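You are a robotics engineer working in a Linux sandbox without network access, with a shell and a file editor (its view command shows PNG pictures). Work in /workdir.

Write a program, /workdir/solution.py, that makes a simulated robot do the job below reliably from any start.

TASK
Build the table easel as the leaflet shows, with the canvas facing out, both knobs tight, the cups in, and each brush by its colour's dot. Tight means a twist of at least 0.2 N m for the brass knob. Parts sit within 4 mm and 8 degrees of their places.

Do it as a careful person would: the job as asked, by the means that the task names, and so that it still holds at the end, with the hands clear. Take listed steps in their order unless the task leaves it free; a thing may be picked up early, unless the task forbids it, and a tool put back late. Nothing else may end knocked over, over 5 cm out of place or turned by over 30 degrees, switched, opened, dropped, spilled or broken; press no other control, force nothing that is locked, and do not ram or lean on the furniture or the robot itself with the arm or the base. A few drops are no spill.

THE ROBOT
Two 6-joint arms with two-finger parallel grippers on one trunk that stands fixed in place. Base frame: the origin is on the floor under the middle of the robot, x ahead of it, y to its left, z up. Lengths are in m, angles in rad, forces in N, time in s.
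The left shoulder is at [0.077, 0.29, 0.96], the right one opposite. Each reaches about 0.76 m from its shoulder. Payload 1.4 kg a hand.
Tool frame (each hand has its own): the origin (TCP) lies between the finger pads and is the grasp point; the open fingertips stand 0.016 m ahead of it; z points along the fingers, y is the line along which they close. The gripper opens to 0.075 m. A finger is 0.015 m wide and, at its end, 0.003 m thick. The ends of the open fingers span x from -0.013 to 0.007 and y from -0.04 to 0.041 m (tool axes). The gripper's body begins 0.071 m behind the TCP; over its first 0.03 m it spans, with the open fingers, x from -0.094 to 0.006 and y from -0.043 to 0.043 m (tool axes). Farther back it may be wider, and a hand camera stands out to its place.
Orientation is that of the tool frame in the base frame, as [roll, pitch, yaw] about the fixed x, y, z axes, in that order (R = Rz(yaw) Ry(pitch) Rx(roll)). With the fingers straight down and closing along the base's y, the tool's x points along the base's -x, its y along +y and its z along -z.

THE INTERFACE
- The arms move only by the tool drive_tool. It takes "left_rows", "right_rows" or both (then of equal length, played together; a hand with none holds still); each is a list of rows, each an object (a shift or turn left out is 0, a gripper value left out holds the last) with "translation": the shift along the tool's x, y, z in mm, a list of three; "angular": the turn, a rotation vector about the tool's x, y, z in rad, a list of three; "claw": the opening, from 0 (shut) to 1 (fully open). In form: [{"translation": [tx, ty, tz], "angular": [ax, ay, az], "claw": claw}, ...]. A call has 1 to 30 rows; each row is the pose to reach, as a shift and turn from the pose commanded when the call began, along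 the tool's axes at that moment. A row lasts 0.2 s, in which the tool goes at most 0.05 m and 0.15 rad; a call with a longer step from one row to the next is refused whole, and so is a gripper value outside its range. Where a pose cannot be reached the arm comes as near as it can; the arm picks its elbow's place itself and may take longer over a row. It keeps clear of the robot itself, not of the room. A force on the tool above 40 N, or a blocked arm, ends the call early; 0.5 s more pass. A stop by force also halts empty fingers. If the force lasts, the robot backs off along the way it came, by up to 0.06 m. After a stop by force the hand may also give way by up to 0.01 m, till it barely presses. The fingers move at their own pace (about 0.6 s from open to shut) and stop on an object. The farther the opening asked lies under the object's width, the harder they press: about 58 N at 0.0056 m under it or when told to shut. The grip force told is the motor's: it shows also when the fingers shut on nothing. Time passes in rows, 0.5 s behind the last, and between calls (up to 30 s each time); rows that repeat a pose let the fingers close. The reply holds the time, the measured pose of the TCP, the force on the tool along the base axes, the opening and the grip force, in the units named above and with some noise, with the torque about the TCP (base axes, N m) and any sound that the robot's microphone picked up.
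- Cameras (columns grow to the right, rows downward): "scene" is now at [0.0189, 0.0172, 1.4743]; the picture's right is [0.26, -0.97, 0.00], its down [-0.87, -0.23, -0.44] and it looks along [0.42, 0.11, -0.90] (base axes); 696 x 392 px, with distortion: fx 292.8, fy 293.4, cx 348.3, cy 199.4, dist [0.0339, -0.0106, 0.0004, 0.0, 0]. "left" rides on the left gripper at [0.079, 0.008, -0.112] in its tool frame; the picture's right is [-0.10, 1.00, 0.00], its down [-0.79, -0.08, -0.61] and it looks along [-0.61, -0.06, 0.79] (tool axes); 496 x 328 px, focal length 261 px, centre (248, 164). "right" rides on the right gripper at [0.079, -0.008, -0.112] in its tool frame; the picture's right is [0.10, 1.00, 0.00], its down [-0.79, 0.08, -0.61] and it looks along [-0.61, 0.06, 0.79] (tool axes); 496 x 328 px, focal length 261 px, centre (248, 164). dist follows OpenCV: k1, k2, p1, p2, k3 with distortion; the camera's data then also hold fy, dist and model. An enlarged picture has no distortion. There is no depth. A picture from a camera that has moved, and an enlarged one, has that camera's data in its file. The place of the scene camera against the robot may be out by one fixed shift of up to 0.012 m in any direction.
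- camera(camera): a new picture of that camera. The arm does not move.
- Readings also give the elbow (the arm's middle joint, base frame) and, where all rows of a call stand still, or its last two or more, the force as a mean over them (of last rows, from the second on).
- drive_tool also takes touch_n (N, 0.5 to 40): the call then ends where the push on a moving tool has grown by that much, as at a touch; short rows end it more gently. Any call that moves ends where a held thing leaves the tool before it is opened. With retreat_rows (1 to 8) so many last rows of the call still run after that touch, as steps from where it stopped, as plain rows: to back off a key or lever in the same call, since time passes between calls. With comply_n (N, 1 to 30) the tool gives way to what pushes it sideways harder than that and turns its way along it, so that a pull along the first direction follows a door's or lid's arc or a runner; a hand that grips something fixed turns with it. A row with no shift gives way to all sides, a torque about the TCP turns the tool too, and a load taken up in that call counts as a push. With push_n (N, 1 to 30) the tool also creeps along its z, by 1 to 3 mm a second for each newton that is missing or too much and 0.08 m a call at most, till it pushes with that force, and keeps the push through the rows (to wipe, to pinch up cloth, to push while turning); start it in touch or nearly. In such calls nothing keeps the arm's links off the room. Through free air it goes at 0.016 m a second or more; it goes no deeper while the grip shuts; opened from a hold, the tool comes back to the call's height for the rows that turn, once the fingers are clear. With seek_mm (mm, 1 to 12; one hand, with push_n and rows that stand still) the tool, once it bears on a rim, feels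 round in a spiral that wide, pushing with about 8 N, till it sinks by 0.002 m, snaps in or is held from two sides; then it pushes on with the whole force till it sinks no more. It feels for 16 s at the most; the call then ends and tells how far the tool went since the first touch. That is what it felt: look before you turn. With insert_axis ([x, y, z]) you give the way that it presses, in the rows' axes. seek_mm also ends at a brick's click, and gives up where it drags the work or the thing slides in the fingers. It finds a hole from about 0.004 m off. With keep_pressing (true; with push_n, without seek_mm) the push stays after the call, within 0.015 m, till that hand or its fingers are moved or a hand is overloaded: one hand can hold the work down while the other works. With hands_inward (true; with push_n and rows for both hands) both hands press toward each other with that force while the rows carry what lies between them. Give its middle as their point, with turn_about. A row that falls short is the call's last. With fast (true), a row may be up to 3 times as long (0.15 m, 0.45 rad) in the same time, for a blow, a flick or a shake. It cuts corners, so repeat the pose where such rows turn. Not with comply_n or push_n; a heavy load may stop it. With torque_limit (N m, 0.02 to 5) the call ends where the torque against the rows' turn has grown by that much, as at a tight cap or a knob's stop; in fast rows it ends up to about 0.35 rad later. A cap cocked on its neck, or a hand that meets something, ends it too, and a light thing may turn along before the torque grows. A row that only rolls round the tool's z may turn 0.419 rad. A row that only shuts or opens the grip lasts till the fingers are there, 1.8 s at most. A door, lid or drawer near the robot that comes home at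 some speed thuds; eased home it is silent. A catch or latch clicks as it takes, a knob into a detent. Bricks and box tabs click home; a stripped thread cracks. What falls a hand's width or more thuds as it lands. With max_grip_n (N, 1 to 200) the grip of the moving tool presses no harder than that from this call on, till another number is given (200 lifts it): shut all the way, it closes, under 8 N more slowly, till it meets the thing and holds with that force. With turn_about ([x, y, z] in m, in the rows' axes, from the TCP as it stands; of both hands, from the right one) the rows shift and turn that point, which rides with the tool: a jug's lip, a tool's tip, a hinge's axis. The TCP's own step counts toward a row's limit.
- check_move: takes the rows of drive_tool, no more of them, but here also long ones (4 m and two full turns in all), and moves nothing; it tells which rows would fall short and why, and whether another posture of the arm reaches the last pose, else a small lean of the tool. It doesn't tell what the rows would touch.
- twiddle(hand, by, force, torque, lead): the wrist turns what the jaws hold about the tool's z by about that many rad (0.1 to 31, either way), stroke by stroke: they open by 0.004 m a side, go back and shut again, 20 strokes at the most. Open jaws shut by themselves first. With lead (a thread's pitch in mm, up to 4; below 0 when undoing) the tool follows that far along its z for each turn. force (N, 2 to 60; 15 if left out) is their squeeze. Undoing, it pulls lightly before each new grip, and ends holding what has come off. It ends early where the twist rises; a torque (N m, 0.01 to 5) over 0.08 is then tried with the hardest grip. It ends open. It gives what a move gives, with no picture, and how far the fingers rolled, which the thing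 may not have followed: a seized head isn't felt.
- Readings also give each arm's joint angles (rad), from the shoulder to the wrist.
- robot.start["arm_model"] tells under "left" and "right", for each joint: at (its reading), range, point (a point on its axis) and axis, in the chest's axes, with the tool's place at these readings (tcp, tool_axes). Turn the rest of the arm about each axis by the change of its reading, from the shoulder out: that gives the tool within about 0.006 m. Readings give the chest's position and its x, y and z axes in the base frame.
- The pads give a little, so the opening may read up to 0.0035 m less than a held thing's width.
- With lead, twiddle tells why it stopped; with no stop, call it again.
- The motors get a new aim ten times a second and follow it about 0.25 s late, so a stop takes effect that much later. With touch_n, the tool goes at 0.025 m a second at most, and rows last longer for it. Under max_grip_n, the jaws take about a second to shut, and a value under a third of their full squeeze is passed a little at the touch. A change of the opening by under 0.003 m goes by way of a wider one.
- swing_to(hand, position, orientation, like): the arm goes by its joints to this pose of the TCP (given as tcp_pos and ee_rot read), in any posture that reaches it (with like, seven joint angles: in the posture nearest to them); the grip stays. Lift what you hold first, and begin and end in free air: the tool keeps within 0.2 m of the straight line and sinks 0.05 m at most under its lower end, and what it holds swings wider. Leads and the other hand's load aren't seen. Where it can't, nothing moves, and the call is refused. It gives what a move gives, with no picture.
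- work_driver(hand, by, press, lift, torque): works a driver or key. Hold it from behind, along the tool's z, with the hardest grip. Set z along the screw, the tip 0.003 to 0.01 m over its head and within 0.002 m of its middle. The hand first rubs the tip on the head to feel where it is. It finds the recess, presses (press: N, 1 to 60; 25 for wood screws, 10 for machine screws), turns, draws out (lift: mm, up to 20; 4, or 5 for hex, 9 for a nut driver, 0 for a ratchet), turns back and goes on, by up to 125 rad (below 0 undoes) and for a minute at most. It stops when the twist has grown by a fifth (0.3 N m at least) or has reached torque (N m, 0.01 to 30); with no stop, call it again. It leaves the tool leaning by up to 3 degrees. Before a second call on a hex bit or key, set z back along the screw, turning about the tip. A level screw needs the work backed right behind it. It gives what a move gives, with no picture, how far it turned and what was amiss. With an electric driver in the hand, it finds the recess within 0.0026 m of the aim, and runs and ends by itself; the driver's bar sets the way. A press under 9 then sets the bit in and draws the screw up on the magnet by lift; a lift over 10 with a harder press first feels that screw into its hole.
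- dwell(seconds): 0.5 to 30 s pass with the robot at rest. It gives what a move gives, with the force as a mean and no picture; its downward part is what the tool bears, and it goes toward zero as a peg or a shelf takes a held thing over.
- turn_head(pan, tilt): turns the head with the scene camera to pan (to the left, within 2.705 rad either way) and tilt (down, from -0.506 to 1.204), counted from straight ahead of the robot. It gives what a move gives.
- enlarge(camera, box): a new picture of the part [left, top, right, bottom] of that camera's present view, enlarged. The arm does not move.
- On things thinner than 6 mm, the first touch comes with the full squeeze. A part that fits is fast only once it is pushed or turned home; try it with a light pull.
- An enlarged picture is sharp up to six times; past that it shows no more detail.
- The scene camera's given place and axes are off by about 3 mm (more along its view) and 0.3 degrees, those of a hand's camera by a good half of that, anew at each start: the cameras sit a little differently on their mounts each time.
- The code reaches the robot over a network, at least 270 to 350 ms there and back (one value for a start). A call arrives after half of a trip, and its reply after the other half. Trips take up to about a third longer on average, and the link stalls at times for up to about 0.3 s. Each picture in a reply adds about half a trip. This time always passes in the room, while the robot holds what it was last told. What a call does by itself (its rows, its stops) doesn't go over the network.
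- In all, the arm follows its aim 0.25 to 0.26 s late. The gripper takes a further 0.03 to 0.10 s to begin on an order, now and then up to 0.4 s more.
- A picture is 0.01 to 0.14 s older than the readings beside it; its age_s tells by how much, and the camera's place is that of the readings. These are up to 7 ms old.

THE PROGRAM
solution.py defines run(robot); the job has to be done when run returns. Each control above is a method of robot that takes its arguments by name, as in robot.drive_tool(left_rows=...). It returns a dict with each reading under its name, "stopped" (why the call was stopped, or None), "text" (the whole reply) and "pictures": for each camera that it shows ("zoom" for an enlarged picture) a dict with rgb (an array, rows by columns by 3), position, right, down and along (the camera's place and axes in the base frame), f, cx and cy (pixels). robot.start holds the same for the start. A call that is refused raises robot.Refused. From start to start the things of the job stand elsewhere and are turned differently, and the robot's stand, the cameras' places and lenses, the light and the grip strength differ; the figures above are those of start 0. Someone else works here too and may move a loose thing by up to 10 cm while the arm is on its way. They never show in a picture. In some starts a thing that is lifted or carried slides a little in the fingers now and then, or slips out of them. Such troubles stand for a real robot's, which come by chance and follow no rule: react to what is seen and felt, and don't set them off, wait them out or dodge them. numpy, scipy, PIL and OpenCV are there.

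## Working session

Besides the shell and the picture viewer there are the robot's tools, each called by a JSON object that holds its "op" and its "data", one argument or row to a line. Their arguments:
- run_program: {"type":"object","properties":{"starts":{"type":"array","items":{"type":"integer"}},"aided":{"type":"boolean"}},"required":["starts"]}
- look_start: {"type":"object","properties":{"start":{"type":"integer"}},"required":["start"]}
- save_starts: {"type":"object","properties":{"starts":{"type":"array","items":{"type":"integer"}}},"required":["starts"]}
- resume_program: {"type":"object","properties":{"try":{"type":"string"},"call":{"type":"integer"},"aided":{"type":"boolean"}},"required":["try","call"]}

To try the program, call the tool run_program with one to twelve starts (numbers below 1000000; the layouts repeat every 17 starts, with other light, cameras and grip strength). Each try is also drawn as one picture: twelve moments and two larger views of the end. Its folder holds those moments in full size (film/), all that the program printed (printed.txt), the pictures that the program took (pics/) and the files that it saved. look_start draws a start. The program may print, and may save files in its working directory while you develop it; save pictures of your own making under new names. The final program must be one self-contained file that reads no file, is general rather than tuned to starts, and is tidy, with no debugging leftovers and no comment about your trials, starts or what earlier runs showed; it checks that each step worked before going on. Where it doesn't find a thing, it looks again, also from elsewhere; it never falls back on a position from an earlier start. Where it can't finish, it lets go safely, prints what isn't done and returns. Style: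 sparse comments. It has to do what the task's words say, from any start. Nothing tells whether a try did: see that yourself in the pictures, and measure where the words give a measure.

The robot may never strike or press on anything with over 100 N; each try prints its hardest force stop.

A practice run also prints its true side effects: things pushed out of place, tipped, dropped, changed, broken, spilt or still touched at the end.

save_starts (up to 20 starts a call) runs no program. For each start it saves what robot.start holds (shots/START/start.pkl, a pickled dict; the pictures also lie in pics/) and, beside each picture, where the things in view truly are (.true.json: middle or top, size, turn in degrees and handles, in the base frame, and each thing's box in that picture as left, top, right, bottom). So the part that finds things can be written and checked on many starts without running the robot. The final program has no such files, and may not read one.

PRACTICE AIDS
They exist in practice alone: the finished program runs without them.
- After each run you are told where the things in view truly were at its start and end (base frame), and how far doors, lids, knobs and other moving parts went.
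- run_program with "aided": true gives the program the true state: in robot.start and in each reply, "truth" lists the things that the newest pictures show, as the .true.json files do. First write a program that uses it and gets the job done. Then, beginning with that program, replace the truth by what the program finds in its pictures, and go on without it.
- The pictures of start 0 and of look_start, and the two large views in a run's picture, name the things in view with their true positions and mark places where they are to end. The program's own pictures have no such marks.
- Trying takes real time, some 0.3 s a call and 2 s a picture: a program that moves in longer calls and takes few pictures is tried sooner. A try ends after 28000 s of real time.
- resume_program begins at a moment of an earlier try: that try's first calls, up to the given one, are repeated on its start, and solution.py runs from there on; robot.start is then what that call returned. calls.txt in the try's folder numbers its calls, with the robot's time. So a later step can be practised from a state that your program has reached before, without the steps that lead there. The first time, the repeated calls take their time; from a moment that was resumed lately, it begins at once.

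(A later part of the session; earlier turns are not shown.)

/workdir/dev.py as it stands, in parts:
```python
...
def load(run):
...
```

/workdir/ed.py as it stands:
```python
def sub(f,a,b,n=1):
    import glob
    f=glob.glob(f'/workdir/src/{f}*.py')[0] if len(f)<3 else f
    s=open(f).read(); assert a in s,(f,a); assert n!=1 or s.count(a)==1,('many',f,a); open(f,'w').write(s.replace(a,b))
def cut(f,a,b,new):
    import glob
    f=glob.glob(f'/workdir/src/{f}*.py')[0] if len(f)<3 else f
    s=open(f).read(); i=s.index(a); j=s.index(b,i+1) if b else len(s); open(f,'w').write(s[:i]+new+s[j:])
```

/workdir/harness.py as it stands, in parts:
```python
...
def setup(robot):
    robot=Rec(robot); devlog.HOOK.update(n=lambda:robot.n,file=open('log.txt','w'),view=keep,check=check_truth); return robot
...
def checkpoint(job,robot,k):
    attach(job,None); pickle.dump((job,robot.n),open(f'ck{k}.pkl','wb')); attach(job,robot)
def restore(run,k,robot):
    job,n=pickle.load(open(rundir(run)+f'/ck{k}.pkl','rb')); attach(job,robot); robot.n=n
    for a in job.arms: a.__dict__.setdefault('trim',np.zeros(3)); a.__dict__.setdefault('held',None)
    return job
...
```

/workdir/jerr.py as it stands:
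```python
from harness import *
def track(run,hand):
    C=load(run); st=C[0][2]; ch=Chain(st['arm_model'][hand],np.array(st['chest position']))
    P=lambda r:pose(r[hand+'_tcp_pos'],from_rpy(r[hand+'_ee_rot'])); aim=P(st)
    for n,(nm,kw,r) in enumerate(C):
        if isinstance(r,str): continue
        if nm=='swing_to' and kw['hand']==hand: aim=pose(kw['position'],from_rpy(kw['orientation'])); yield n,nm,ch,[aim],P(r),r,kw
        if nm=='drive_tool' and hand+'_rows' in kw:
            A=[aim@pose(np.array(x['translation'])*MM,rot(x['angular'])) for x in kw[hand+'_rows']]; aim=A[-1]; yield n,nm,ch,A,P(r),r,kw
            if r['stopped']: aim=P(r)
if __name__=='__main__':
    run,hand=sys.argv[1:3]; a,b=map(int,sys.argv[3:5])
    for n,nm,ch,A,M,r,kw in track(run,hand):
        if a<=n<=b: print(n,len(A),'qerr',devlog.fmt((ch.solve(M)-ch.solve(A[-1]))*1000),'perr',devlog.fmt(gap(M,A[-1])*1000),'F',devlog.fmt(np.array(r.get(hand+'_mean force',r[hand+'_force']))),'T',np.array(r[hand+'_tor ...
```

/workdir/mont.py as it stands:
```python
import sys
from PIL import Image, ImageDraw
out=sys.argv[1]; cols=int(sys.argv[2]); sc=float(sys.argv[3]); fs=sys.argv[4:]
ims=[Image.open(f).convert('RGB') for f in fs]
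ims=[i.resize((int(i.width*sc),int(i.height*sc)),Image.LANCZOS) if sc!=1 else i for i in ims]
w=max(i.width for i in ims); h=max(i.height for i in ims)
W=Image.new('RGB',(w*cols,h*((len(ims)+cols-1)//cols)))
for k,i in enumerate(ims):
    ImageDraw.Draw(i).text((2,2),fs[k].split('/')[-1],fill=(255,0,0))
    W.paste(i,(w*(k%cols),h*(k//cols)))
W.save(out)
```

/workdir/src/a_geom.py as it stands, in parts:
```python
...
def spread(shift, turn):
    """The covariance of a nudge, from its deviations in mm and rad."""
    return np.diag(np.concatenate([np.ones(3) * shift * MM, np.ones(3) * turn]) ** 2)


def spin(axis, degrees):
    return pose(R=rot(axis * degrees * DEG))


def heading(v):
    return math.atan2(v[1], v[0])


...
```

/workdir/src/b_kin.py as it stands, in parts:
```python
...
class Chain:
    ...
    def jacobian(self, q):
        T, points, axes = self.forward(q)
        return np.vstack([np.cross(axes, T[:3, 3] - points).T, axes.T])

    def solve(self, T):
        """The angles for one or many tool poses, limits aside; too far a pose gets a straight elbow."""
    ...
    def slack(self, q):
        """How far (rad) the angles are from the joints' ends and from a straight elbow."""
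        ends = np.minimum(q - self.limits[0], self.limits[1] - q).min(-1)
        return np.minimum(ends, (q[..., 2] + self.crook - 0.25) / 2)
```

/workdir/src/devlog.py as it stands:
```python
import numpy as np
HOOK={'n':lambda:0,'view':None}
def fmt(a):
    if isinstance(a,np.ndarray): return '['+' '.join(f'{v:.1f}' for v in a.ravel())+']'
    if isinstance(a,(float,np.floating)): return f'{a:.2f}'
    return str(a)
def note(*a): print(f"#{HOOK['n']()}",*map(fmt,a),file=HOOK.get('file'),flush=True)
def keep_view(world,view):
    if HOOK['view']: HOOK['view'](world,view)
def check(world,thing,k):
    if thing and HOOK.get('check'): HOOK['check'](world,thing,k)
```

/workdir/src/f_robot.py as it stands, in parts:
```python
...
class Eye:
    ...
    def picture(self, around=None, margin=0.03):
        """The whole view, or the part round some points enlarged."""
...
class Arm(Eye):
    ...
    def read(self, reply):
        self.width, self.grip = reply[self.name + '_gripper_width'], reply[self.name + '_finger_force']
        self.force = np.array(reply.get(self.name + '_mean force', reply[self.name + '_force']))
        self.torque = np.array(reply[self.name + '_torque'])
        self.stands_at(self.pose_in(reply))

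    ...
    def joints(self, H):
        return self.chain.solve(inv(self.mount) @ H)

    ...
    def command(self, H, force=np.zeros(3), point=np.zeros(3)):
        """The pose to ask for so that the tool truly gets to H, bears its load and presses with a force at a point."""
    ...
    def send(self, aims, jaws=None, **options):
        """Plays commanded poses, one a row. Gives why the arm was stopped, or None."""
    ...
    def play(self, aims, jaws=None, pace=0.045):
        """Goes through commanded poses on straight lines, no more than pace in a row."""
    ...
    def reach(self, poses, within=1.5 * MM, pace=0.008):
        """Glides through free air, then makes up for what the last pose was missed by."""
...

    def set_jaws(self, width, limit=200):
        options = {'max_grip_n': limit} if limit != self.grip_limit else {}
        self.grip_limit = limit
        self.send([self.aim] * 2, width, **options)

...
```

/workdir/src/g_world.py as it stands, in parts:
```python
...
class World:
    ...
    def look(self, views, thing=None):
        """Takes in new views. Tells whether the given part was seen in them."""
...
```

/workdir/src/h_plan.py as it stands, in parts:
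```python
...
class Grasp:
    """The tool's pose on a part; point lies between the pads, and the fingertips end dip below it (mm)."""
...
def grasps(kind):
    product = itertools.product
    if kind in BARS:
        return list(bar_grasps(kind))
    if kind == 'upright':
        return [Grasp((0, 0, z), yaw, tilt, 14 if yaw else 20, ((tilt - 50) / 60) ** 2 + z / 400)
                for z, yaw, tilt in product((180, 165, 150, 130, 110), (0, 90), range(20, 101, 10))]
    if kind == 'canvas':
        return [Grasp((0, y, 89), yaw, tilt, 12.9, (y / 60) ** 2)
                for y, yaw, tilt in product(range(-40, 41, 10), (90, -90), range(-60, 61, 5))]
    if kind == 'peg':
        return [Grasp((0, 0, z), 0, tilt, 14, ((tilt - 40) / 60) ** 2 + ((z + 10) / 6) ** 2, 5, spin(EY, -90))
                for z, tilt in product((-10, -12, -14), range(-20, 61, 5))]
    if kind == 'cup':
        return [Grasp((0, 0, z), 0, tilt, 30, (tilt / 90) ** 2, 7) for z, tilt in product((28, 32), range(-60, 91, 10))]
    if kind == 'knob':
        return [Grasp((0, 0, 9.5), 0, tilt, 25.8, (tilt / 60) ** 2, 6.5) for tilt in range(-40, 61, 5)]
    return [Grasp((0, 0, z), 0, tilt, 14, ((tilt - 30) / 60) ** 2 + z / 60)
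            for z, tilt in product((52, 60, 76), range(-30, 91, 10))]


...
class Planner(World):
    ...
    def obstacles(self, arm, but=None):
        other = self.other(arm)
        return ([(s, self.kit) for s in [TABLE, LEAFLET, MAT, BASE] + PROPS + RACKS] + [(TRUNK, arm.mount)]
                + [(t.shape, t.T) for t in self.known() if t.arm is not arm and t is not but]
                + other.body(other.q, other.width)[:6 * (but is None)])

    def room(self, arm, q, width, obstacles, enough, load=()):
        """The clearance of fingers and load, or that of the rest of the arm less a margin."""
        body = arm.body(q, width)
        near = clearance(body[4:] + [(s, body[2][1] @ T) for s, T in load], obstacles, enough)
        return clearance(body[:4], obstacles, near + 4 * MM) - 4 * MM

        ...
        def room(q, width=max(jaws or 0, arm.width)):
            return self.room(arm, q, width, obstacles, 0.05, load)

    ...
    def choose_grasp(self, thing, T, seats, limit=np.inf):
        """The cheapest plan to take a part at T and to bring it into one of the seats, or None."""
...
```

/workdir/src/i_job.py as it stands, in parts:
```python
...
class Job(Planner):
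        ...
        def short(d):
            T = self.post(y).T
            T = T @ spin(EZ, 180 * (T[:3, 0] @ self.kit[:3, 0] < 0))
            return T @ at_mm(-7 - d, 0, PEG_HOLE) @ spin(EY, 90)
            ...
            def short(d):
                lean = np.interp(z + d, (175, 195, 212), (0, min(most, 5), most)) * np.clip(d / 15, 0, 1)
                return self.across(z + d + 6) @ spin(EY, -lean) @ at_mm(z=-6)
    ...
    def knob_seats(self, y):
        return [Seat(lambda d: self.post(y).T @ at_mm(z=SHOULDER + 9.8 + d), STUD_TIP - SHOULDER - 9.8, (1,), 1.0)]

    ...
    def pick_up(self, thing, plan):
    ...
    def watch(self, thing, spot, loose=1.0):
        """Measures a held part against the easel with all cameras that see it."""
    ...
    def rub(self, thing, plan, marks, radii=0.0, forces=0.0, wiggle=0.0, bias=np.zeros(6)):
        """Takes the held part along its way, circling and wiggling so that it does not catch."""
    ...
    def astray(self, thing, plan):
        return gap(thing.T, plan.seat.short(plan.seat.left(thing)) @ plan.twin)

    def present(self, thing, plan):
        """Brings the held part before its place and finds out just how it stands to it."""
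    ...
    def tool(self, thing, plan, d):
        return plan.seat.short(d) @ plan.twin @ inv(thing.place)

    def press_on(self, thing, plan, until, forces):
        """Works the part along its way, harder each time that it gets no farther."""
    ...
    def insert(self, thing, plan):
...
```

View /workdir/runs/014_start0/film.png

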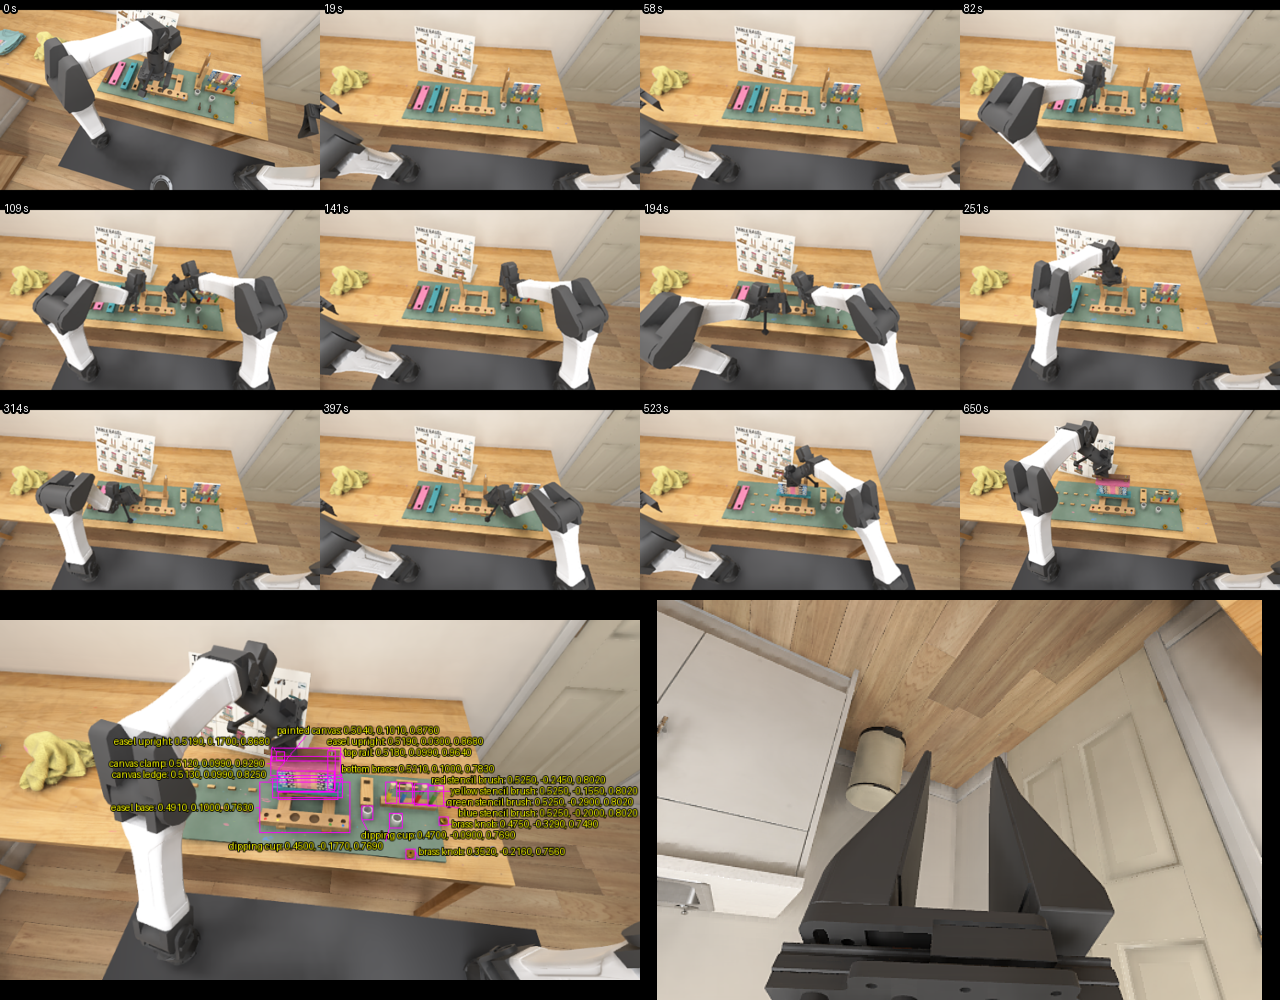

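```bash
cd /workdir; sed -n '/STEP 2 /,$p' runs/014_start0/log.txt | grep -v "orient\|reach\|follow \|PLAN\|route" | sed 's/ lag .*//; s/  */ /g' | cut -c1-120 | grep -v "gripped" | head -130
```

```text
#106 STEP 2 brace real 369 cpu 27
#110 true [-30.0 190.0 16.0] err [0.5 0.3 0.0] tilt 0.4/0 dyaw 0.0
#112 true [-30.0 190.0 16.0] err [0.5 0.1 -0.1] tilt 0.5/0 dyaw -0.0
#117 true [-31.0 190.0 47.0] err [0.9 0.0 -0.8] tilt 0.9/1 dyaw 0.1
#120 true [0.0 2.0 256.0] err [0.8 0.0 -0.2] tilt 8.2/8 dyaw -0.3
#120 doubt 0.46
#124 true [-1.0 0.0 246.0] err [1.7 0.4 -0.9] tilt 7.8/7 dyaw 0.0
#124 hover 211.03 [0.7 0.4 -0.1 5.1 4.4 0.3]
#125 rub 200.20 1.00 left 195.78 [-3.4 1.3 -0.1 11.0 18.6 -2.4] F [0.6 -0.5 -0.7]
#126 rub 191.78 1.00 left 188.59 [-2.7 2.1 -0.1 5.9 14.5 2.6] F [-2.1 0.5 -1.2]
#127 rub 170.21 1.00 left 169.22 [-3.1 -0.4 -0.0 6.4 8.0 6.4] F [-9.0 1.8 -3.4]
#128 rub 126.48 1.00 left 123.44 [-2.6 0.7 0.0 4.2 14.9 -8.4] F [3.3 -2.0 0.7]
#129 rub 73.44 1.00 left 74.42 [-3.0 -0.2 0.0 4.8 18.1 -2.3] F [-5.1 1.9 -2.8]
#130 rub 24.42 1.00 left 26.86 [-2.0 0.2 0.0 5.3 14.2 1.6] F [-1.2 0.1 0.4]
#131 rub -3.00 1.00 left 0.83 [-0.9 -0.5 0.0 -0.5 3.8 2.5] F [-2.7 0.8 0.9]
#132 rub -3.00 1.00 left 0.92 [-0.6 -1.5 0.0 -3.8 0.9 0.9] F [-1.8 0.3 0.2]
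#133 rub -3.00 2.00 left 0.41 [-0.8 -1.2 0.0 -4.7 0.1 6.2] F [-4.0 1.0 1.3]
#134 rub -3.00 4.00 left 0.89 [-0.4 -0.2 0.0 -5.4 -2.7 10.6] F [1.7 -0.4 4.3]
#135 rub 0.89 0.00 left 1.72 [-0.4 -0.8 0.0 -3.0 -0.4 7.9] F [1.4 -0.6 -1.3]
#139 true [0.0 1.0 34.0] err [-0.0 -0.4 0.2] tilt 0.5/0 dyaw -0.5
#139 RESULT brace True [-0.0 0.6 0.3 -0.5 -8.4 7.6]
#139 STEP 3 left peg real 513 cpu 33
#142 true [-126.0 -220.0 7.0] err [0.8 0.1 -0.3] tilt 90.8/90
#144 true [-126.0 -220.0 7.0] err [0.7 -0.0 -0.4] tilt 90.9/90
#151 true [-126.0 -219.0 34.0] err [1.4 -0.4 0.6] tilt 87.7/90
#154 true [-51.0 70.0 55.0] err [1.1 -0.6 -0.1] tilt 91.7/88
#154 doubt 0.29
#157 true [-37.0 71.0 58.0] err [1.3 -0.1 -0.5] tilt 90.3/89
#157 hover 33.07 [-0.0 0.9 -0.8 0.1 3.3 0.6]
#158 rub 23.00 1.00 left 22.06 [0.0 0.4 0.7 -0.6 -6.2 2.8] F [-0.3 0.5 -1.4]
#159 rub 18.06 2.00 left 14.23 [-0.0 3.4 1.0 5.1 -15.9 13.0] F [0.3 -0.6 -1.9]
#160 rub 10.23 3.00 left 8.07 [-0.0 3.9 0.8 2.5 -22.1 19.1] F [-0.2 -0.4 -2.7]
#161 rub -3.00 3.00 left -3.52 [-0.0 3.4 0.8 -6.8 -17.8 14.1] F [-1.5 -0.5 -1.4]
#162 rub -3.00 3.00 left -3.82 [-0.0 3.1 0.7 -11.0 -15.9 11.9] F [-3.4 0.8 -1.0]
#163 rub -3.00 6.00 left -4.43 [-0.0 3.6 0.6 -12.3 -19.6 15.4] F [-7.3 -1.0 -1.6]
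#164 rub -4.43 0.00 left -3.32 [-0.0 2.5 0.6 -16.5 -14.7 12.8] F [1.1 0.0 0.4]
#164 NO WAY OUT
#168 true [-3.0 70.0 58.0] err [1.1 -0.6 -1.0] tilt 89.8/92
#168 RESULT peg True [0.8 -0.6 -1.3 -0.3 -4.8 5.3]
#168 STEP 4 right peg real 632 cpu 37
#171 true [-126.0 -280.0 7.0] err [0.7 0.3 -0.1] tilt 90.5/90
#176 true [-126.0 -281.0 40.0] err [0.4 -0.2 0.1] tilt 91.2/89
#179 true [-50.0 -68.0 58.0] err [0.5 -0.3 -0.2] tilt 90.2/90
#179 doubt 0.31
#183 true [-37.0 -70.0 57.0] err [0.5 -0.0 -0.1] tilt 90.1/90
#183 hover 33.71 [-0.0 -0.2 -1.5 2.0 1.9 0.1]
#184 rub 23.00 1.00 left 21.01 [-0.0 -1.3 0.2 4.1 -10.4 -1.4] F [-0.6 -0.4 -0.6]
#185 rub 17.01 2.00 left 12.26 [-0.0 -1.5 1.1 1.5 -19.2 -9.6] F [-0.3 -0.3 -0.8]
#186 rub 8.26 3.00 left 5.41 [-0.0 -1.6 0.9 4.6 -27.7 -12.3] F [-0.7 0.5 0.6]
#187 rub -3.00 3.00 left -1.02 [-0.0 -0.3 0.5 6.0 -21.9 -3.7] F [-5.3 -0.1 1.0]
#188 rub -3.00 3.00 left -3.48 [-0.0 -0.2 0.7 8.4 -20.2 -3.4] F [-3.2 -0.5 0.1]
#189 rub -3.00 3.00 left -3.34 [-0.0 -0.9 0.7 11.7 -20.1 -2.6] F [-3.3 -0.9 0.8]
#190 rub -3.00 6.00 left -4.19 [-0.0 -0.5 1.2 13.7 -21.2 -1.5] F [-7.5 0.7 -4.5]
#191 rub -4.19 0.00 left -3.69 [-0.0 -0.6 1.5 14.4 -25.3 -1.4] F [-0.3 0.4 2.1]
#195 true [-2.0 -70.0 58.0] err [0.3 0.2 -1.2] tilt 89.8/92
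#195 RESULT peg True [1.0 0.1 -1.5 0.1 -4.7 -1.0]
#195 STEP 5 ledge real 752 cpu 41
#199 true [-30.0 254.0 22.0] err [-0.1 -0.2 0.1] tilt 0.1/0 dyaw -0.0
#204 true [-31.0 256.0 51.0] err [0.1 -1.0 0.2] tilt 0.8/1 dyaw -0.3
#207 true [-7.0 2.0 262.0] err [0.1 0.0 -0.9] tilt 9.2/9 dyaw 0.3
#207 doubt 0.33
#210 true [-8.0 0.0 251.0] err [0.7 0.5 -1.1] tilt 8.1/8 dyaw -0.1
#210 hover 173.79 [-0.8 0.6 -0.1 6.3 -0.8 1.1]
#211 rub 163.00 1.00 left 156.20 [-3.3 0.8 -0.1 11.8 20.8 0.7] F [0.0 -0.7 -1.2]
#212 rub 152.20 1.00 left 146.13 [-3.2 1.5 -0.0 7.9 2.0 5.8] F [1.5 -0.7 0.4]
#213 rub 122.01 1.00 left 119.04 [-2.8 -0.9 0.0 8.3 -9.9 2.7] F [-2.3 0.6 -0.7]
#214 rub 69.04 1.00 left 65.60 [-2.1 2.0 0.0 13.3 -1.4 10.7] F [-10.4 2.3 -2.4]
#215 rub 15.60 1.00 left 13.72 [-1.2 1.0 0.0 13.2 -1.4 10.2] F [-4.4 1.0 -1.0]
#216 rub -3.00 1.00 left -0.12 [-1.0 -1.0 0.0 2.9 -4.4 10.7] F [-2.6 1.6 0.5]
#217 rub -3.00 1.00 left -0.59 [-0.4 -1.7 0.0 -1.2 -8.8 7.9] F [-0.7 1.1 1.1]
#218 rub -3.00 2.00 left -0.57 [-0.6 -1.3 0.0 -3.2 -12.6 4.9] F [1.7 -0.9 2.7]
#219 rub -3.00 4.00 left -0.81 [-1.2 -1.0 0.0 -3.2 -10.9 4.0] F [-2.1 0.6 2.5]
#220 rub -0.81 0.00 left -0.33 [-1.0 -1.0 0.0 -3.4 -11.1 4.7] F [0.0 -0.0 -1.1]
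#224 true [-7.0 -1.0 77.0] err [0.3 0.6 -1.2] tilt 1.3/1 dyaw -0.1
#224 RESULT ledge True [-0.5 -0.4 -1.2 -3.5 -22.1 -0.1]
#224 STEP 6 canvas real 886 cpu 45
#230 true [80.0 -325.0 50.0] err [0.1 0.0 -0.1] tilt 0.1/0 dyaw -0.0
#235 true [73.0 -324.0 80.0] err [-0.6 0.0 -1.1] tilt 9.2/9 dyaw -0.4
#238 true [-23.0 1.0 158.0] err [0.7 -0.3 -1.2] tilt 7.5/7 dyaw -0.6
#238 doubt 0.23
#242 true [-22.0 1.0 146.0] err [0.7 -0.2 -1.1] tilt 7.1/7 dyaw -0.3
#242 hover 18.46 [-0.3 0.9 -0.0 1.1 -1.2 -3.5]
#243 rub 6.80 1.00 left -0.87 [-0.5 -3.0 -0.0 -14.9 -46.3 -4.4] F [-11.1 -6.3 -3.2]
#244 rub -3.00 1.00 left -1.47 [-1.5 1.8 -0.0 0.9 -2.3 1.0] F [-10.2 -7.1 -1.0]
#245 rub -1.47 0.00 left -1.13 [-0.6 1.3 -0.0 0.6 -3.2 -1.7] F [-2.5 -1.8 -0.4]
#249 true [-15.0 2.0 127.0] err [0.5 -0.6 -1.1] tilt 0.2/0 dyaw -0.3
#249 RESULT canvas True [0.4 1.4 -0.9 -1.3 38.1 -4.2]
#249 STEP 7 clamp real 956 cpu 48
#254 true [-30.0 337.0 12.0] err [0.2 -1.0 0.5] tilt 0.2/0 dyaw 0.2
#259 true [-32.0 336.0 41.0] err [0.6 -1.2 -0.0] tilt 0.6/0 dyaw 0.2
#262 true [-9.0 0.0 253.0] err [1.1 0.0 -0.5] tilt 7.8/8 dyaw -0.2
#262 doubt 0.38
#267 true [-8.0 -1.0 241.0] err [1.3 -0.6 0.3] tilt 8.1/8 dyaw -0.3
#267 hover 62.93 [0.6 -1.6 -0.1 -2.6 -1.4 -0.2]
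#268 rub 51.40 1.00 left 45.11 [-3.2 0.6 -0.1 6.4 25.1 0.2] F [-0.8 -0.1 -1.4]
#269 rub 41.11 1.00 left 35.28 [-2.0 0.9 -0.1 5.7 1.6 3.5] F [-1.1 0.0 -1.3]
#270 rub 11.61 1.00 left 8.04 [-1.8 -1.5 -0.0 7.2 -7.3 -3.1] F [-2.9 1.1 -1.4]
#271 rub -3.00 1.00 left 0.18 [-0.9 -1.5 -0.0 1.4 -11.6 1.2] F [-2.7 1.7 0.1]
#272 rub -3.00 1.00 left 0.27 [-0.8 -1.4 -0.0 -0.2 -13.1 3.2] F [-2.0 0.2 1.1]
#273 rub -3.00 2.00 left -0.26 [-0.7 -0.5 -0.0 -0.2 -11.1 6.2] F [-8.4 2.4 -0.8]
#274 rub -3.00 4.00 left -0.60 [-1.3 -0.4 -0.0 -3.0 -9.5 5.8] F [-2.4 0.5 3.8]
#275 rub -0.60 0.00 left 0.54 [-1.4 -1.2 -0.0 -0.9 -9.5 4.8] F [1.2 -0.3 -0.1]
#279 true [-8.0 -1.0 180.0] err [0.8 0.1 -0.5] tilt 1.2/0 dyaw 0.2
#279 RESULT clamp True [0.4 -0.7 0.0 2.2 21.0 7.3]
#279 STEP 8 top rail real 1056 cpu 50
#281 true [-30.0 390.0 15.0] err [0.5 -0.3 -0.1] tilt 0.1/0 dyaw -0.0
#288 true [-33.0 388.0 43.0] err [0.4 -0.1 -0.5] tilt 0.7/1 dyaw -0.0
#291 true [-1.0 5.0 255.0] err [1.0 -0.0 -0.2] tilt 0.4/1 dyaw 0.1
#291 doubt 0.29
#295 true [-1.0 1.0 242.0] err [0.7 -0.1 -0.3] tilt 0.4/1 dyaw -0.2
#295 hover 26.61 [0.6 1.0 0.0 7.1 1.1 2.2]
#296 rub 18.00 1.00 left 12.64 [-1.5 0.4 -0.0 8.7 15.4 5.4] F [-2.6 0.3 -1.8]
#297 rub 8.64 1.00 left 5.61 [-2.1 -0.3 -0.0 9.4 5.7 5.7] F [-10.8 2.2 -4.4]
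#298 rub -3.00 1.00 left 0.24 [0.4 -1.5 0.0 -4.4 -8.3 5.1] F [-7.3 0.2 -2.0]
#299 rub -3.00 1.00 left 0.15 [1.0 -1.5 0.0 -3.6 -5.1 0.1] F [-4.6 1.1 0.0]
#300 rub -3.00 2.00 left 0.45 [0.5 -1.2 0.0 -4.5 -7.6 4.1] F [-3.1 1.6 1.3]
#301 rub -3.00 4.00 left 0.02 [0.4 -0.6 0.0 -4.0 -5.4 7.0] F [-6.5 -0.3 2.2]
#302 rub 0.02 0.00 left 0.62 [-0.0 -1.5 -0.0 -4.8 -2.5 7.1] F [1.3 0.0 0.1]
#306 true [-2.0 -1.0 215.0] err [1.1 0.2 -0.6] tilt 0.3/1 dyaw -0.1
#306 RESULT rail True [-0.1 -0.8 -0.7 -4.3 2.6 3.2]
#306 STEP 9 left knob real 1172 cpu 52
```

```bash
cd /workdir && python - <<'E'
from ed import *
sub('h',"return [Grasp((0, 0, 9.5), 0, tilt, 25.8, (tilt / 60) ** 2, 6.5) for tilt in range(-40, 61, 5)]","return [Grasp((0, 0, 9.5), 0, tilt, 25.8, ((tilt - 50) / 30) ** 2, 7) for tilt in range(-40, 66, 5)]")
sub('f',"    def set_jaws(",'''    def twist(self, point, axis):
        """The torque that the joints exert about a line."""
        motion = np.append(np.cross(axis, self.H[:3, 3] - point), axis)
        return float(self.STIFFNESS * self.lag @ np.linalg.solve(self.chain.jacobian(self.q), motion))

    def set_jaws(''')
E
cat > solution.py <<'E'
import sys; sys.path.insert(0,'/workdir')
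from harness import *
def run(robot):
  import traceback
  robot=setup(robot)
  try:
    self=restore('14_0',9,robot); seats=self.knob_seats(70)
    thing,plan=min(((t,self.choose_grasp(t,t.T,seats)) for t in self.things if t.kind=='knob'),key=lambda p:p[1].cost if p[1] else 99)
    arm,seat=plan.arm,plan.seat; note('PLAN',arm.name,plan.cost,plan.grasp.G[:3,2]*10)
    self.pick_up(thing,plan); self.present(thing,plan); mouth=seat.short(seat.depth)[:3,3]
    arm.reach([self.tool(thing, plan, seat.depth + 5)], 2 * MM); self.watch(thing, mouth)
    note('  hover', seat.left(thing), self.astray(thing, plan) / MM)
    self.rub(thing, plan, np.linspace(seat.depth + 3, seat.depth - 5, 12), 1.5, np.linspace(-1, 1, 12).clip(0))
    self.press_on(thing, plan, 0, (1,2)); self.watch(thing,mouth,2); note('left',seat.left(thing))
    G=plan.twin@plan.grasp.G; obst=self.obstacles(arm,thing)
    at=lambda a,d:seat.short(d)@spin(EZ,a)@G
    def ok(a):
        q=arm.joints(at(a,3)); return arm.slack(q)>.07 and self.room(arm,q,.038,obst,.01)>-.001
    lo,hi=[max([0,*itertools.takewhile(lambda a:ok(a*s),range(6,90,6))])*s for s in(-1,1)]; note('range',lo,hi)
    def stroke(a,b,d,f,**o):
        aims=[arm.command(at(x,d),-EZ*f,mouth) for x in np.linspace(a,b,int(abs(b-a)/6)+2)]
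        arm.play(aims[:1]); st=arm.send(aims[1:],**o); note(' stroke',a,b,st,'twist',arm.twist(mouth,-EZ),'T',arm.torque*10,'off',gap(arm.H,at(b,d))/MM,'w',arm.width/MM,arm.grip)
    left=seat.left(thing); arm.set_jaws(0,15); stroke(0,hi,left,1)
    for k in range(12):
        stroke(hi,lo,left,1.5,torque_limit=.4)
        thing.put(seat.short(left),spread((.5,.5,1.5),.03)); arm.set_jaws(.038,15)
        self.look([arm.picture()],thing); left=seat.left(thing); note('LEFT',left)
        stroke(lo,hi,left,0)
        if k<2: self.look([arm.picture()],thing)
        arm.reach([at(hi,left)],2*MM); arm.set_jaws(0,15)
    self.tmp=(thing,plan.twin,plan.grasp,arm,lo,hi); checkpoint(self,robot,99); note('CK')
  except Exception: note('CRASH',traceback.format_exc(-3))
E
grep -n "" runs/014_start9/log.txt | sed -n '/STEP 1 /,/#85 /p' | cut -c1-150; python jerr.py 14_9 left 78 84 | cut -c1-150; python mont.py tmp/a.png 3 1 runs/014_start9/ov/{0017s,0018s,0032r,007[0-9]l,0081l}.png
```

```text
106:#67 STEP 1 right upright real 222 cpu 23
107:#67 PLAN left 1.56 [-1.7 0.0 131.0] z [8.7 -0.0 -5.0] jaws 36.00 seat 0.00
108:#67   route 0
109:#69   route 14
110:#71   orient left 216 0.77 6.83 [-0.1 1.1 1.0 8.8 -1.3 2.8]
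111:#71   follow upright l103:0.88/-1.2 col 0.94 x2 2.34 [-0.2 -0.8 -2.6 2.3 15.1 -6.9]
112:#71   follow knob l18:0.80/-0.7 col 0.94 x2 0.49 [0.5 -0.5 -0.9 -5.6 -0.0 0.0]
113:#71      true [70.0 -190.0 114.0] err [0.5 -1.4 0.0] tilt 0.1/0 dyaw -70.2
114:#73   orient left 307 0.74 3.32 [0.4 0.4 -0.1 1.6 0.2 0.1]
115:#73   follow upright l98:0.92/-1.8 col 0.94 x2 1.77 [1.1 -2.2 0.2 0.7 -1.0 5.0]
116:#73      true [70.0 -190.0 114.0] err [1.6 -3.7 0.2] tilt 0.1/0 dyaw -69.9
117:#75   orient left 297 0.73 1.95 [0.2 -0.1 0.2 -0.1 -0.1 -0.4]
118:#75   follow upright l96:0.97/-1.2 col 0.69 x2 0.96 [0.8 -1.9 0.1 1.1 -0.7 3.1]
119:#75      true [70.0 -190.0 114.0] err [2.4 -5.7 0.2] tilt 0.2/0 dyaw -69.7
120:#76    reach [1.0 -3.5 0.2]
121:#77    reach [-1.7 0.5 -1.5]
122:#78    reach [-0.8 0.7 -0.5]
123:#79 gripped 16.30 20.00 49.90 [1.4 -0.3 0.3]
124:#81   orient left 311 0.75 5.81 [1.7 0.2 -0.8 0.0 -2.4 1.8]
125:#81   follow upright l52:0.71/-0.4 col 0.69 x2 1.59 [3.2 -2.1 -0.1 -12.8 -22.0 -1.3]
126:#81      true [64.0 -191.0 115.0] err [4.1 -3.4 -1.0] tilt 1.9/2 dyaw -76.0
127:#82   route 0
128:#85   orient none left 32 0.34
78 1 qerr [4.5 0.6 -5.1 6.4 -7.9 -4.4] perr [1.0 1.4 1.1 -2.5 0.5 -3.8] F [-9.1 4.2 0.1] T [-0.06 -0.05  0.05] 
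79 2 qerr [4.4 -0.8 -2.6 3.9 -18.3 -14.5] perr [-0.0 0.5 1.9 -6.5 -5.9 -17.1] F [1.4 -0.3 0.3] T [ 0.11  0.06 -0.42] 
80 7 qerr [-2.2 46.0 24.9 -4.0 2.5 -45.0] perr [-6.2 3.7 -35.3 43.4 22.0 -24.1] F [-0.7 0.3 -7.6] T [-0.39  0.09 -0.83] 
82 6 qerr [-16.9 72.5 23.2 -31.9 -10.6 -53.2] perr [-8.5 -6.5 -43.5 32.2 18.0 -54.0] F [8.2 -6.7 -11.7] T [-0.45 -0.02 -0.63] 
83 22 qerr [1.7 16.5 1.9 -17.0 -23.8 2.5] perr [0.6 -4.1 -6.5 -13.3 9.9 -15.6] F [1.5 -2.0 -2.1] T [-0.14 -0.09 -0.05] 
```

{"op": "resume_program", "data": {
  "try": "014_start0",
  "call": 306,
  "aided": true
}}

```text
start 0: the program ran to its end; ended at 923 s after 122 calls; force stops 0; side effects: easel nut1 is still touched; picture: runs/015_start0/film.png
truly, at the start (base frame, m): easel upright middle [0.59, -0.09, 0.863], turned -90.0 degrees; ledge peg middle [0.394, -0.12, 0.756], turned -90.0 degrees; easel upright middle [0.52, -0.09, 0.863], turned -90.0 degrees; ledge peg middle [0.394, -0.18, 0.756], turned -90.0 degrees; bottom brace middle [0.49, 0.29, 0.765], turned 0.0 degrees; canvas ledge middle [0.49, 0.354, 0.771], turned 0.0 degrees; canvas clamp middle [0.49, 0.437, 0.761], turned -180.0 degrees; top rail middle [0.49, 0.49, 0.764], turned 0.0 degrees; painted canvas middle [0.6, -0.225, 0.799], turned -90.0 degrees; dipping cup middle [0.47, -0.09, 0.769], turned 51.0 degrees; dipping cup middle [0.45, -0.177, 0.769], turned -90.0 degrees; red stencil brush middle [0.525, -0.245, 0.802], turned -90.0 degrees; yellow stencil brush middle [0.525, -0.155, 0.802], turned -90.0 degrees; green stencil brush middle [0.525, -0.29, 0.802], turned -90.0 degrees; blue stencil brush middle [0.525, -0.2, 0.802], turned -90.0 degrees; brass knob middle [0.352, -0.216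, 0.756], turned 163.0 degrees
truly, at the end (base frame, m): easel upright middle [0.52, 0.03, 0.868], turned -90.0 degrees; easel upright middle [0.519, 0.17, 0.868], turned -90.0 degrees; bottom brace middle [0.52, 0.101, 0.783], turned -90.0 degrees; canvas ledge middle [0.513, 0.1, 0.825], turned -90.0 degrees; canvas clamp middle [0.513, 0.1, 0.929], turned -90.0 degrees; top rail middle [0.519, 0.1, 0.964], turned -89.0 degrees; painted canvas middle [0.504, 0.102, 0.876], turned -90.0 degrees; dipping cup middle [0.47, -0.09, 0.769], turned 51.0 degrees; dipping cup middle [0.45, -0.177, 0.769], turned -90.0 degrees; red stencil brush middle [0.525, -0.245, 0.802], turned -90.0 degrees; yellow stencil brush middle [0.525, -0.155, 0.802], turned -90.0 degrees; green stencil brush middle [0.525, -0.29, 0.802], turned -90.0 degrees; blue stencil brush middle [0.525, -0.2, 0.802], turned -90.0 degrees; brass knob middle [0.519, 0.17, 0.978], turned 120.0 degrees; brass knob middle [0.475, -0.33, 0.749], turned 127.0 degrees; easel base middle [0.49, 0.1, 0.763], turned -90.0 degrees
```

```bash
cd /workdir; grep -v " orient\|reach\|route" runs/015*/log.txt | sed 's/ lag .*//; s/  */ /g' | cut -c1-150; python -c "
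from dev import *
for n,(a,k,r) in enumerate(load('15')):
    if isinstance(r,dict):
        x={k:v for k,v in r.items() if 'sound' in k or 'hear' in k}
        if x: print(n,x)"
```

```text
#306 PLAN left 2.13 [7.1 0.0 -7.1]
#309 follow knob l47:0.73/-0.6 col 0.93 x2 0.62 [-0.6 -0.5 0.1 1.7 2.6 -0.3]
#309 true [-168.0 -316.0 7.0] err [-0.3 -0.5 0.0] tilt 4.9/0
#312 gripped 24.90 25.80 58.50 [-1.5 2.0 0.8]
#314 follow knob l39:0.85/-0.6 col 0.93 x2 4.12 [-0.6 0.4 1.5 54.7 -10.5 2.1]
#314 true [-169.0 -315.0 34.0] err [-0.9 0.3 0.3] tilt 2.0/3
#317 follow knob l38:0.84/-0.2 s0:0.00/0.0 col 0.93 x2 0.25 [0.2 -0.3 -0.2 0.0 5.7 0.0]
#317 true [-4.0 69.0 253.0] err [1.6 -1.2 -1.1] tilt 0.6/1
#317 doubt 1.64
#321 follow knob l38:0.83/-0.2 s0:0.00/0.0 col 0.93 x2 0.09 [0.3 -0.2 -0.0 0.6 1.0 0.0]
#321 true [-3.0 71.0 244.0] err [1.9 -0.5 -1.0] tilt 0.1/0
#321 hover 15.89 [-0.5 0.5 -0.0 2.2 4.7 -1.3]
#322 rub 8.20 1.00 left 6.49 [-1.1 1.1 -0.0 -2.8 9.4 -0.2] F [-2.7 0.3 -0.2]
#323 rub 2.49 1.00 left 6.38 [-0.9 2.3 -0.0 -8.5 1.2 6.5] F [-4.5 0.7 -0.2]
#324 rub 2.14 2.00 left 6.24 [-1.2 1.1 -0.0 -5.1 -4.0 1.9] F [-0.9 0.2 2.1]
#326 follow knob l41:0.82/0.6 s0:0.00/0.0 col 0.93 x2 0.64 [-0.6 -0.1 -0.2 -3.7 0.4 -0.1]
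#326 true [-4.0 71.0 233.0] err [1.5 -1.6 -0.3] tilt 0.8/1
#326 left 5.61
#326 range -66 66
#329 stroke 0 66 None twist -0.17 T [-0.5 0.1 -2.2] off [0.1 0.3 0.5 -6.7 11.0 -10.9] w 25.20 15.60
#331 stroke 66 -66 None twist 2.44 T [0.0 0.2 0.3] off [-0.6 -0.9 1.1 -0.4 -2.2 -3.3] w 25.20 15.20
#333 follow knob l51:0.79/-0.2 col 0.93 x2 0.81 [-0.5 -0.1 -0.1 -1.4 8.0 -0.0]
#333 true [-2.0 70.0 233.0] err [0.9 -0.1 -0.4] tilt 0.2/0
#333 LEFT 5.52
#335 stroke -66 66 None twist -1.20 T [-0.4 0.4 0.5] off [0.5 3.6 1.5 4.8 2.1 -0.7] w 38.30 0.00
#336 follow knob l59:0.78/-0.0 col 0.93 x2 6.47 [0.0 -0.5 -0.6 13.0 -4.1 0.1]
#336 true [-2.0 70.0 233.0] err [0.9 -0.7 -0.9] tilt 0.6/0
#341 stroke 66 -66 None twist 0.58 T [-0.4 -0.3 0.8] off [-1.6 -4.5 0.6 1.5 1.8 -1.2] w 24.60 16.50
#343 follow knob l54:0.77/-0.4 col 0.93 x2 1.40 [-0.5 -0.0 -0.5 9.6 -5.3 0.0]
#343 true [-2.0 70.0 232.0] err [0.8 -0.1 0.1] tilt 0.8/1
#343 LEFT 5.00
#345 stroke -66 66 None twist -1.43 T [-0.3 -0.1 0.0] off [-0.2 0.3 -1.4 2.2 -0.0 0.5] w 37.70 0.00
#346 follow knob l51:0.88/0.4 col 0.93 x2 3.00 [0.1 -0.6 -0.3 2.3 0.1 0.0]
#346 true [-2.0 70.0 232.0] err [0.9 -0.7 -0.2] tilt 0.8/1
#350 stroke 66 -66 None twist 2.07 T [0.4 -0.3 0.6] off [-1.4 -1.5 -0.8 2.1 1.9 2.7] w 25.50 14.10
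#352 follow knob l52:0.79/-0.3 col 0.93 x2 1.18 [-0.5 -0.1 -0.4 3.2 8.3 0.0]
#352 true [-2.0 70.0 232.0] err [0.9 -0.1 -0.3] tilt 0.2/1
#352 LEFT 4.56
#354 stroke -66 66 None twist -3.06 T [-0.2 -0.2 -0.5] off [0.0 1.8 -0.9 1.6 -3.1 3.2] w 38.60 0.10
#358 stroke 66 -66 None twist 1.44 T [0.1 -0.1 0.7] off [0.2 -1.0 -1.9 8.1 -4.2 0.2] w 25.20 10.00
#360 follow knob l53:0.78/0.0 col 0.93 x2 0.35 [-0.1 0.0 -0.5 8.6 -5.3 0.0]
#360 true [-2.0 70.0 232.0] err [1.2 -0.0 -0.8] tilt 0.7/0
#360 LEFT 4.05
#362 stroke -66 66 None twist -2.35 T [0.1 -0.1 -0.8] off [-1.1 0.5 -0.5 -2.1 -0.8 3.2] w 38.30 0.10
#366 stroke 66 -66 None twist -0.07 T [0.0 -0.5 0.7] off [-0.5 -2.2 -0.2 6.3 -0.1 0.7] w 25.20 11.30
#368 follow knob l52:0.82/-0.3 col 0.93 x2 0.27 [-0.2 -0.0 -0.1 7.3 5.0 0.0]
#368 true [-2.0 70.0 231.0] err [1.2 -0.1 0.1] tilt 0.4/0
#368 LEFT 3.92
#370 stroke -66 66 None twist -0.82 T [-0.3 0.2 -0.4] off [-0.4 1.6 -0.0 3.4 -0.7 4.5] w 38.30 0.00
#374 stroke 66 -66 None twist -0.83 T [0.5 -0.7 0.9] off [-0.2 -2.2 -0.5 7.9 -0.5 -1.0] w 25.50 12.30
#376 follow knob l53:0.77/-0.3 col 0.93 x2 0.52 [-0.2 0.0 -0.6 13.4 -2.6 0.1]
#376 true [-2.0 70.0 231.0] err [1.2 -0.0 -0.5] tilt 0.8/0
#376 LEFT 3.34
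#378 stroke -66 66 None twist -0.83 T [-0.8 0.2 -0.5] off [-0.8 1.2 -0.5 1.5 0.1 5.9] w 38.60 0.10
#382 stroke 66 -66 None twist 0.61 T [0.9 0.0 0.8] off [0.2 -1.4 -2.2 9.7 -0.7 1.6] w 24.90 17.70
#384 follow knob l53:0.80/-0.1 col 0.93 x2 0.60 [0.1 0.1 -0.4 20.5 -7.1 0.1]
#384 true [-2.0 70.0 231.0] err [1.4 -0.0 -0.9] tilt 1.3/0
#384 LEFT 2.95
#386 stroke -66 66 None twist -1.91 T [0.3 0.9 -0.4] off [0.4 0.5 0.9 -0.5 -5.5 -0.3] w 37.70 0.00
#390 stroke 66 -66 None twist 3.24 T [1.1 0.0 0.3] off [-0.2 -2.3 0.3 4.5 -4.3 7.9] w 25.50 14.20
#392 follow knob l52:0.81/-0.1 col 0.94 x2 0.34 [-0.2 0.0 -0.2 9.4 4.7 0.0]
#392 true [-2.0 70.0 230.0] err [1.1 -0.0 -0.1] tilt 0.5/0
#392 LEFT 2.72
#394 stroke -66 66 None twist -1.13 T [-0.4 0.1 -0.1] off [-0.6 0.9 -0.3 2.4 0.7 1.8] w 38.30 0.00
#398 stroke 66 -66 None twist 1.81 T [0.4 -0.8 0.5] off [-0.5 -3.0 0.2 5.1 -3.7 1.6] w 25.20 16.40
#400 follow knob l52:0.85/0.1 col 0.93 x2 0.44 [-0.3 -0.1 -0.4 -4.0 -2.6 -0.0]
#400 true [-2.0 70.0 230.0] err [1.1 -0.0 -0.5] tilt 0.5/1
#400 LEFT 2.36
#402 stroke -66 66 None twist -2.40 T [-0.4 0.1 -0.4] off [-0.7 1.1 -0.4 3.5 -0.8 0.8] w 38.00 0.10
#406 stroke 66 -66 None twist 0.33 T [-0.3 0.1 0.3] off [-0.2 -2.7 -0.1 4.2 -2.0 -0.4] w 24.90 10.70
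#408 follow knob l52:0.82/-0.3 col 0.94 x2 0.24 [0.1 0.0 -0.4 9.0 2.2 0.0]
#408 true [-1.0 70.0 229.0] err [0.5 -0.0 0.1] tilt 0.5/0
#408 LEFT 1.95
#410 stroke -66 66 None twist -0.95 T [0.3 -1.0 0.0] off [0.8 2.9 0.1 3.1 0.0 2.5] w 38.00 0.10
#414 stroke 66 -66 None twist 1.77 T [0.2 -0.3 0.6] off [-0.6 -2.7 -0.2 5.0 -1.8 2.3] w 25.50 12.90
#416 follow knob l52:0.78/-0.3 col 0.81 x2 0.42 [-0.0 0.0 -0.4 14.5 -6.5 0.1]
#416 true [-2.0 70.0 229.0] err [1.3 -0.1 -0.3] tilt 1.0/0
#416 LEFT 1.52
#418 stroke -66 66 None twist -2.30 T [-0.4 0.1 0.0] off [-0.3 2.1 -0.7 1.2 2.2 0.6] w 38.30 0.10
#422 stroke 66 -66 None twist 3.48 T [0.8 0.3 1.2] off [-0.5 -0.9 -1.3 6.5 -4.4 3.3] w 25.20 10.70
#424 follow knob l53:0.76/0.3 col 0.93 x2 1.02 [-0.5 -0.0 -0.3 5.4 -1.0 0.0]
#424 true [-2.0 70.0 229.0] err [0.9 -0.0 -0.6] tilt 0.4/1
#424 LEFT 1.21
#426 stroke -66 66 None twist -2.04 T [-0.4 -0.3 -0.2] off [-0.2 1.2 0.1 3.7 0.3 -2.1] w 38.30 0.10
#428 CK
```

```bash
cd /workdir && tail -2 runs/015_start0/calls.txt | cut -c1-150; cat > solution.py <<'E'
import sys; sys.path.insert(0,'/workdir')
from harness import *
def run(robot):
  import traceback
  robot=setup(robot)
  try:
    self=restore('15_0',99,robot); seat=self.knob_seats(70)[0]; thing,twin,grasp,arm,lo,hi=self.tmp
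    mouth=seat.short(seat.depth)[:3,3]; G=twin@grasp.G
    at=lambda a,d:seat.short(d)@spin(EZ,a)@G
    def tr():
        self.look([arm.picture()],None); note('   KNOB',[(t['centre'][2],t['yaw']) for t in robot.truths[-1][1] if t['name'] in('brass knob','top rail') and t['centre'][2]>.9])
    def now(): return heading((inv(seat.short(0))@arm.H@inv(G))[:3,0])/DEG
    def stroke(a,b,d,f,step=6,**o):
        aims=[arm.command(at(x,d),-EZ*f,mouth) for x in np.linspace(a,b,int(abs(b-a)/step)+2)]
        arm.play(aims[:1]); st=arm.send(aims[1:],**o); note(' stroke',a,b,st,'now',now(),'T',arm.torque*10,'F',arm.force,'off',gap(arm.H,at(now(),d))/MM,'w',arm.width/MM,arm.grip); return st
    def hold():
        r=robot.dwell(seconds=1); arm.read(r); note('  hold T',arm.torque*10,'F',arm.force,'tw',arm.twist(mouth,-EZ),arm.grip)
    for k in range(6):
        st=stroke(hi,lo,.5,1,torque_limit=.25); hold(); a=now(); tr()
        arm.set_jaws(.038,15)
        if st: break
        stroke(a,hi,.5,0); arm.reach([at(hi,.5)],2*MM); arm.set_jaws(0,15)
    for g in(10,20,30,45,200):
        stroke(a,10,0,0); arm.reach([at(10,0)],2*MM); tr(); arm.set_jaws(0,g); hold(); note('GRIP',g)
        for x in(8,6,3,0,-10):
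            stroke(x+1,x,0,0); hold()
        a=now(); tr(); arm.set_jaws(.038,g)
  except Exception: note('CRASH',traceback.format_exc(-3))
E
```

```text
427 920.4 s drive_tool
428 922.4 s drive_tool
```

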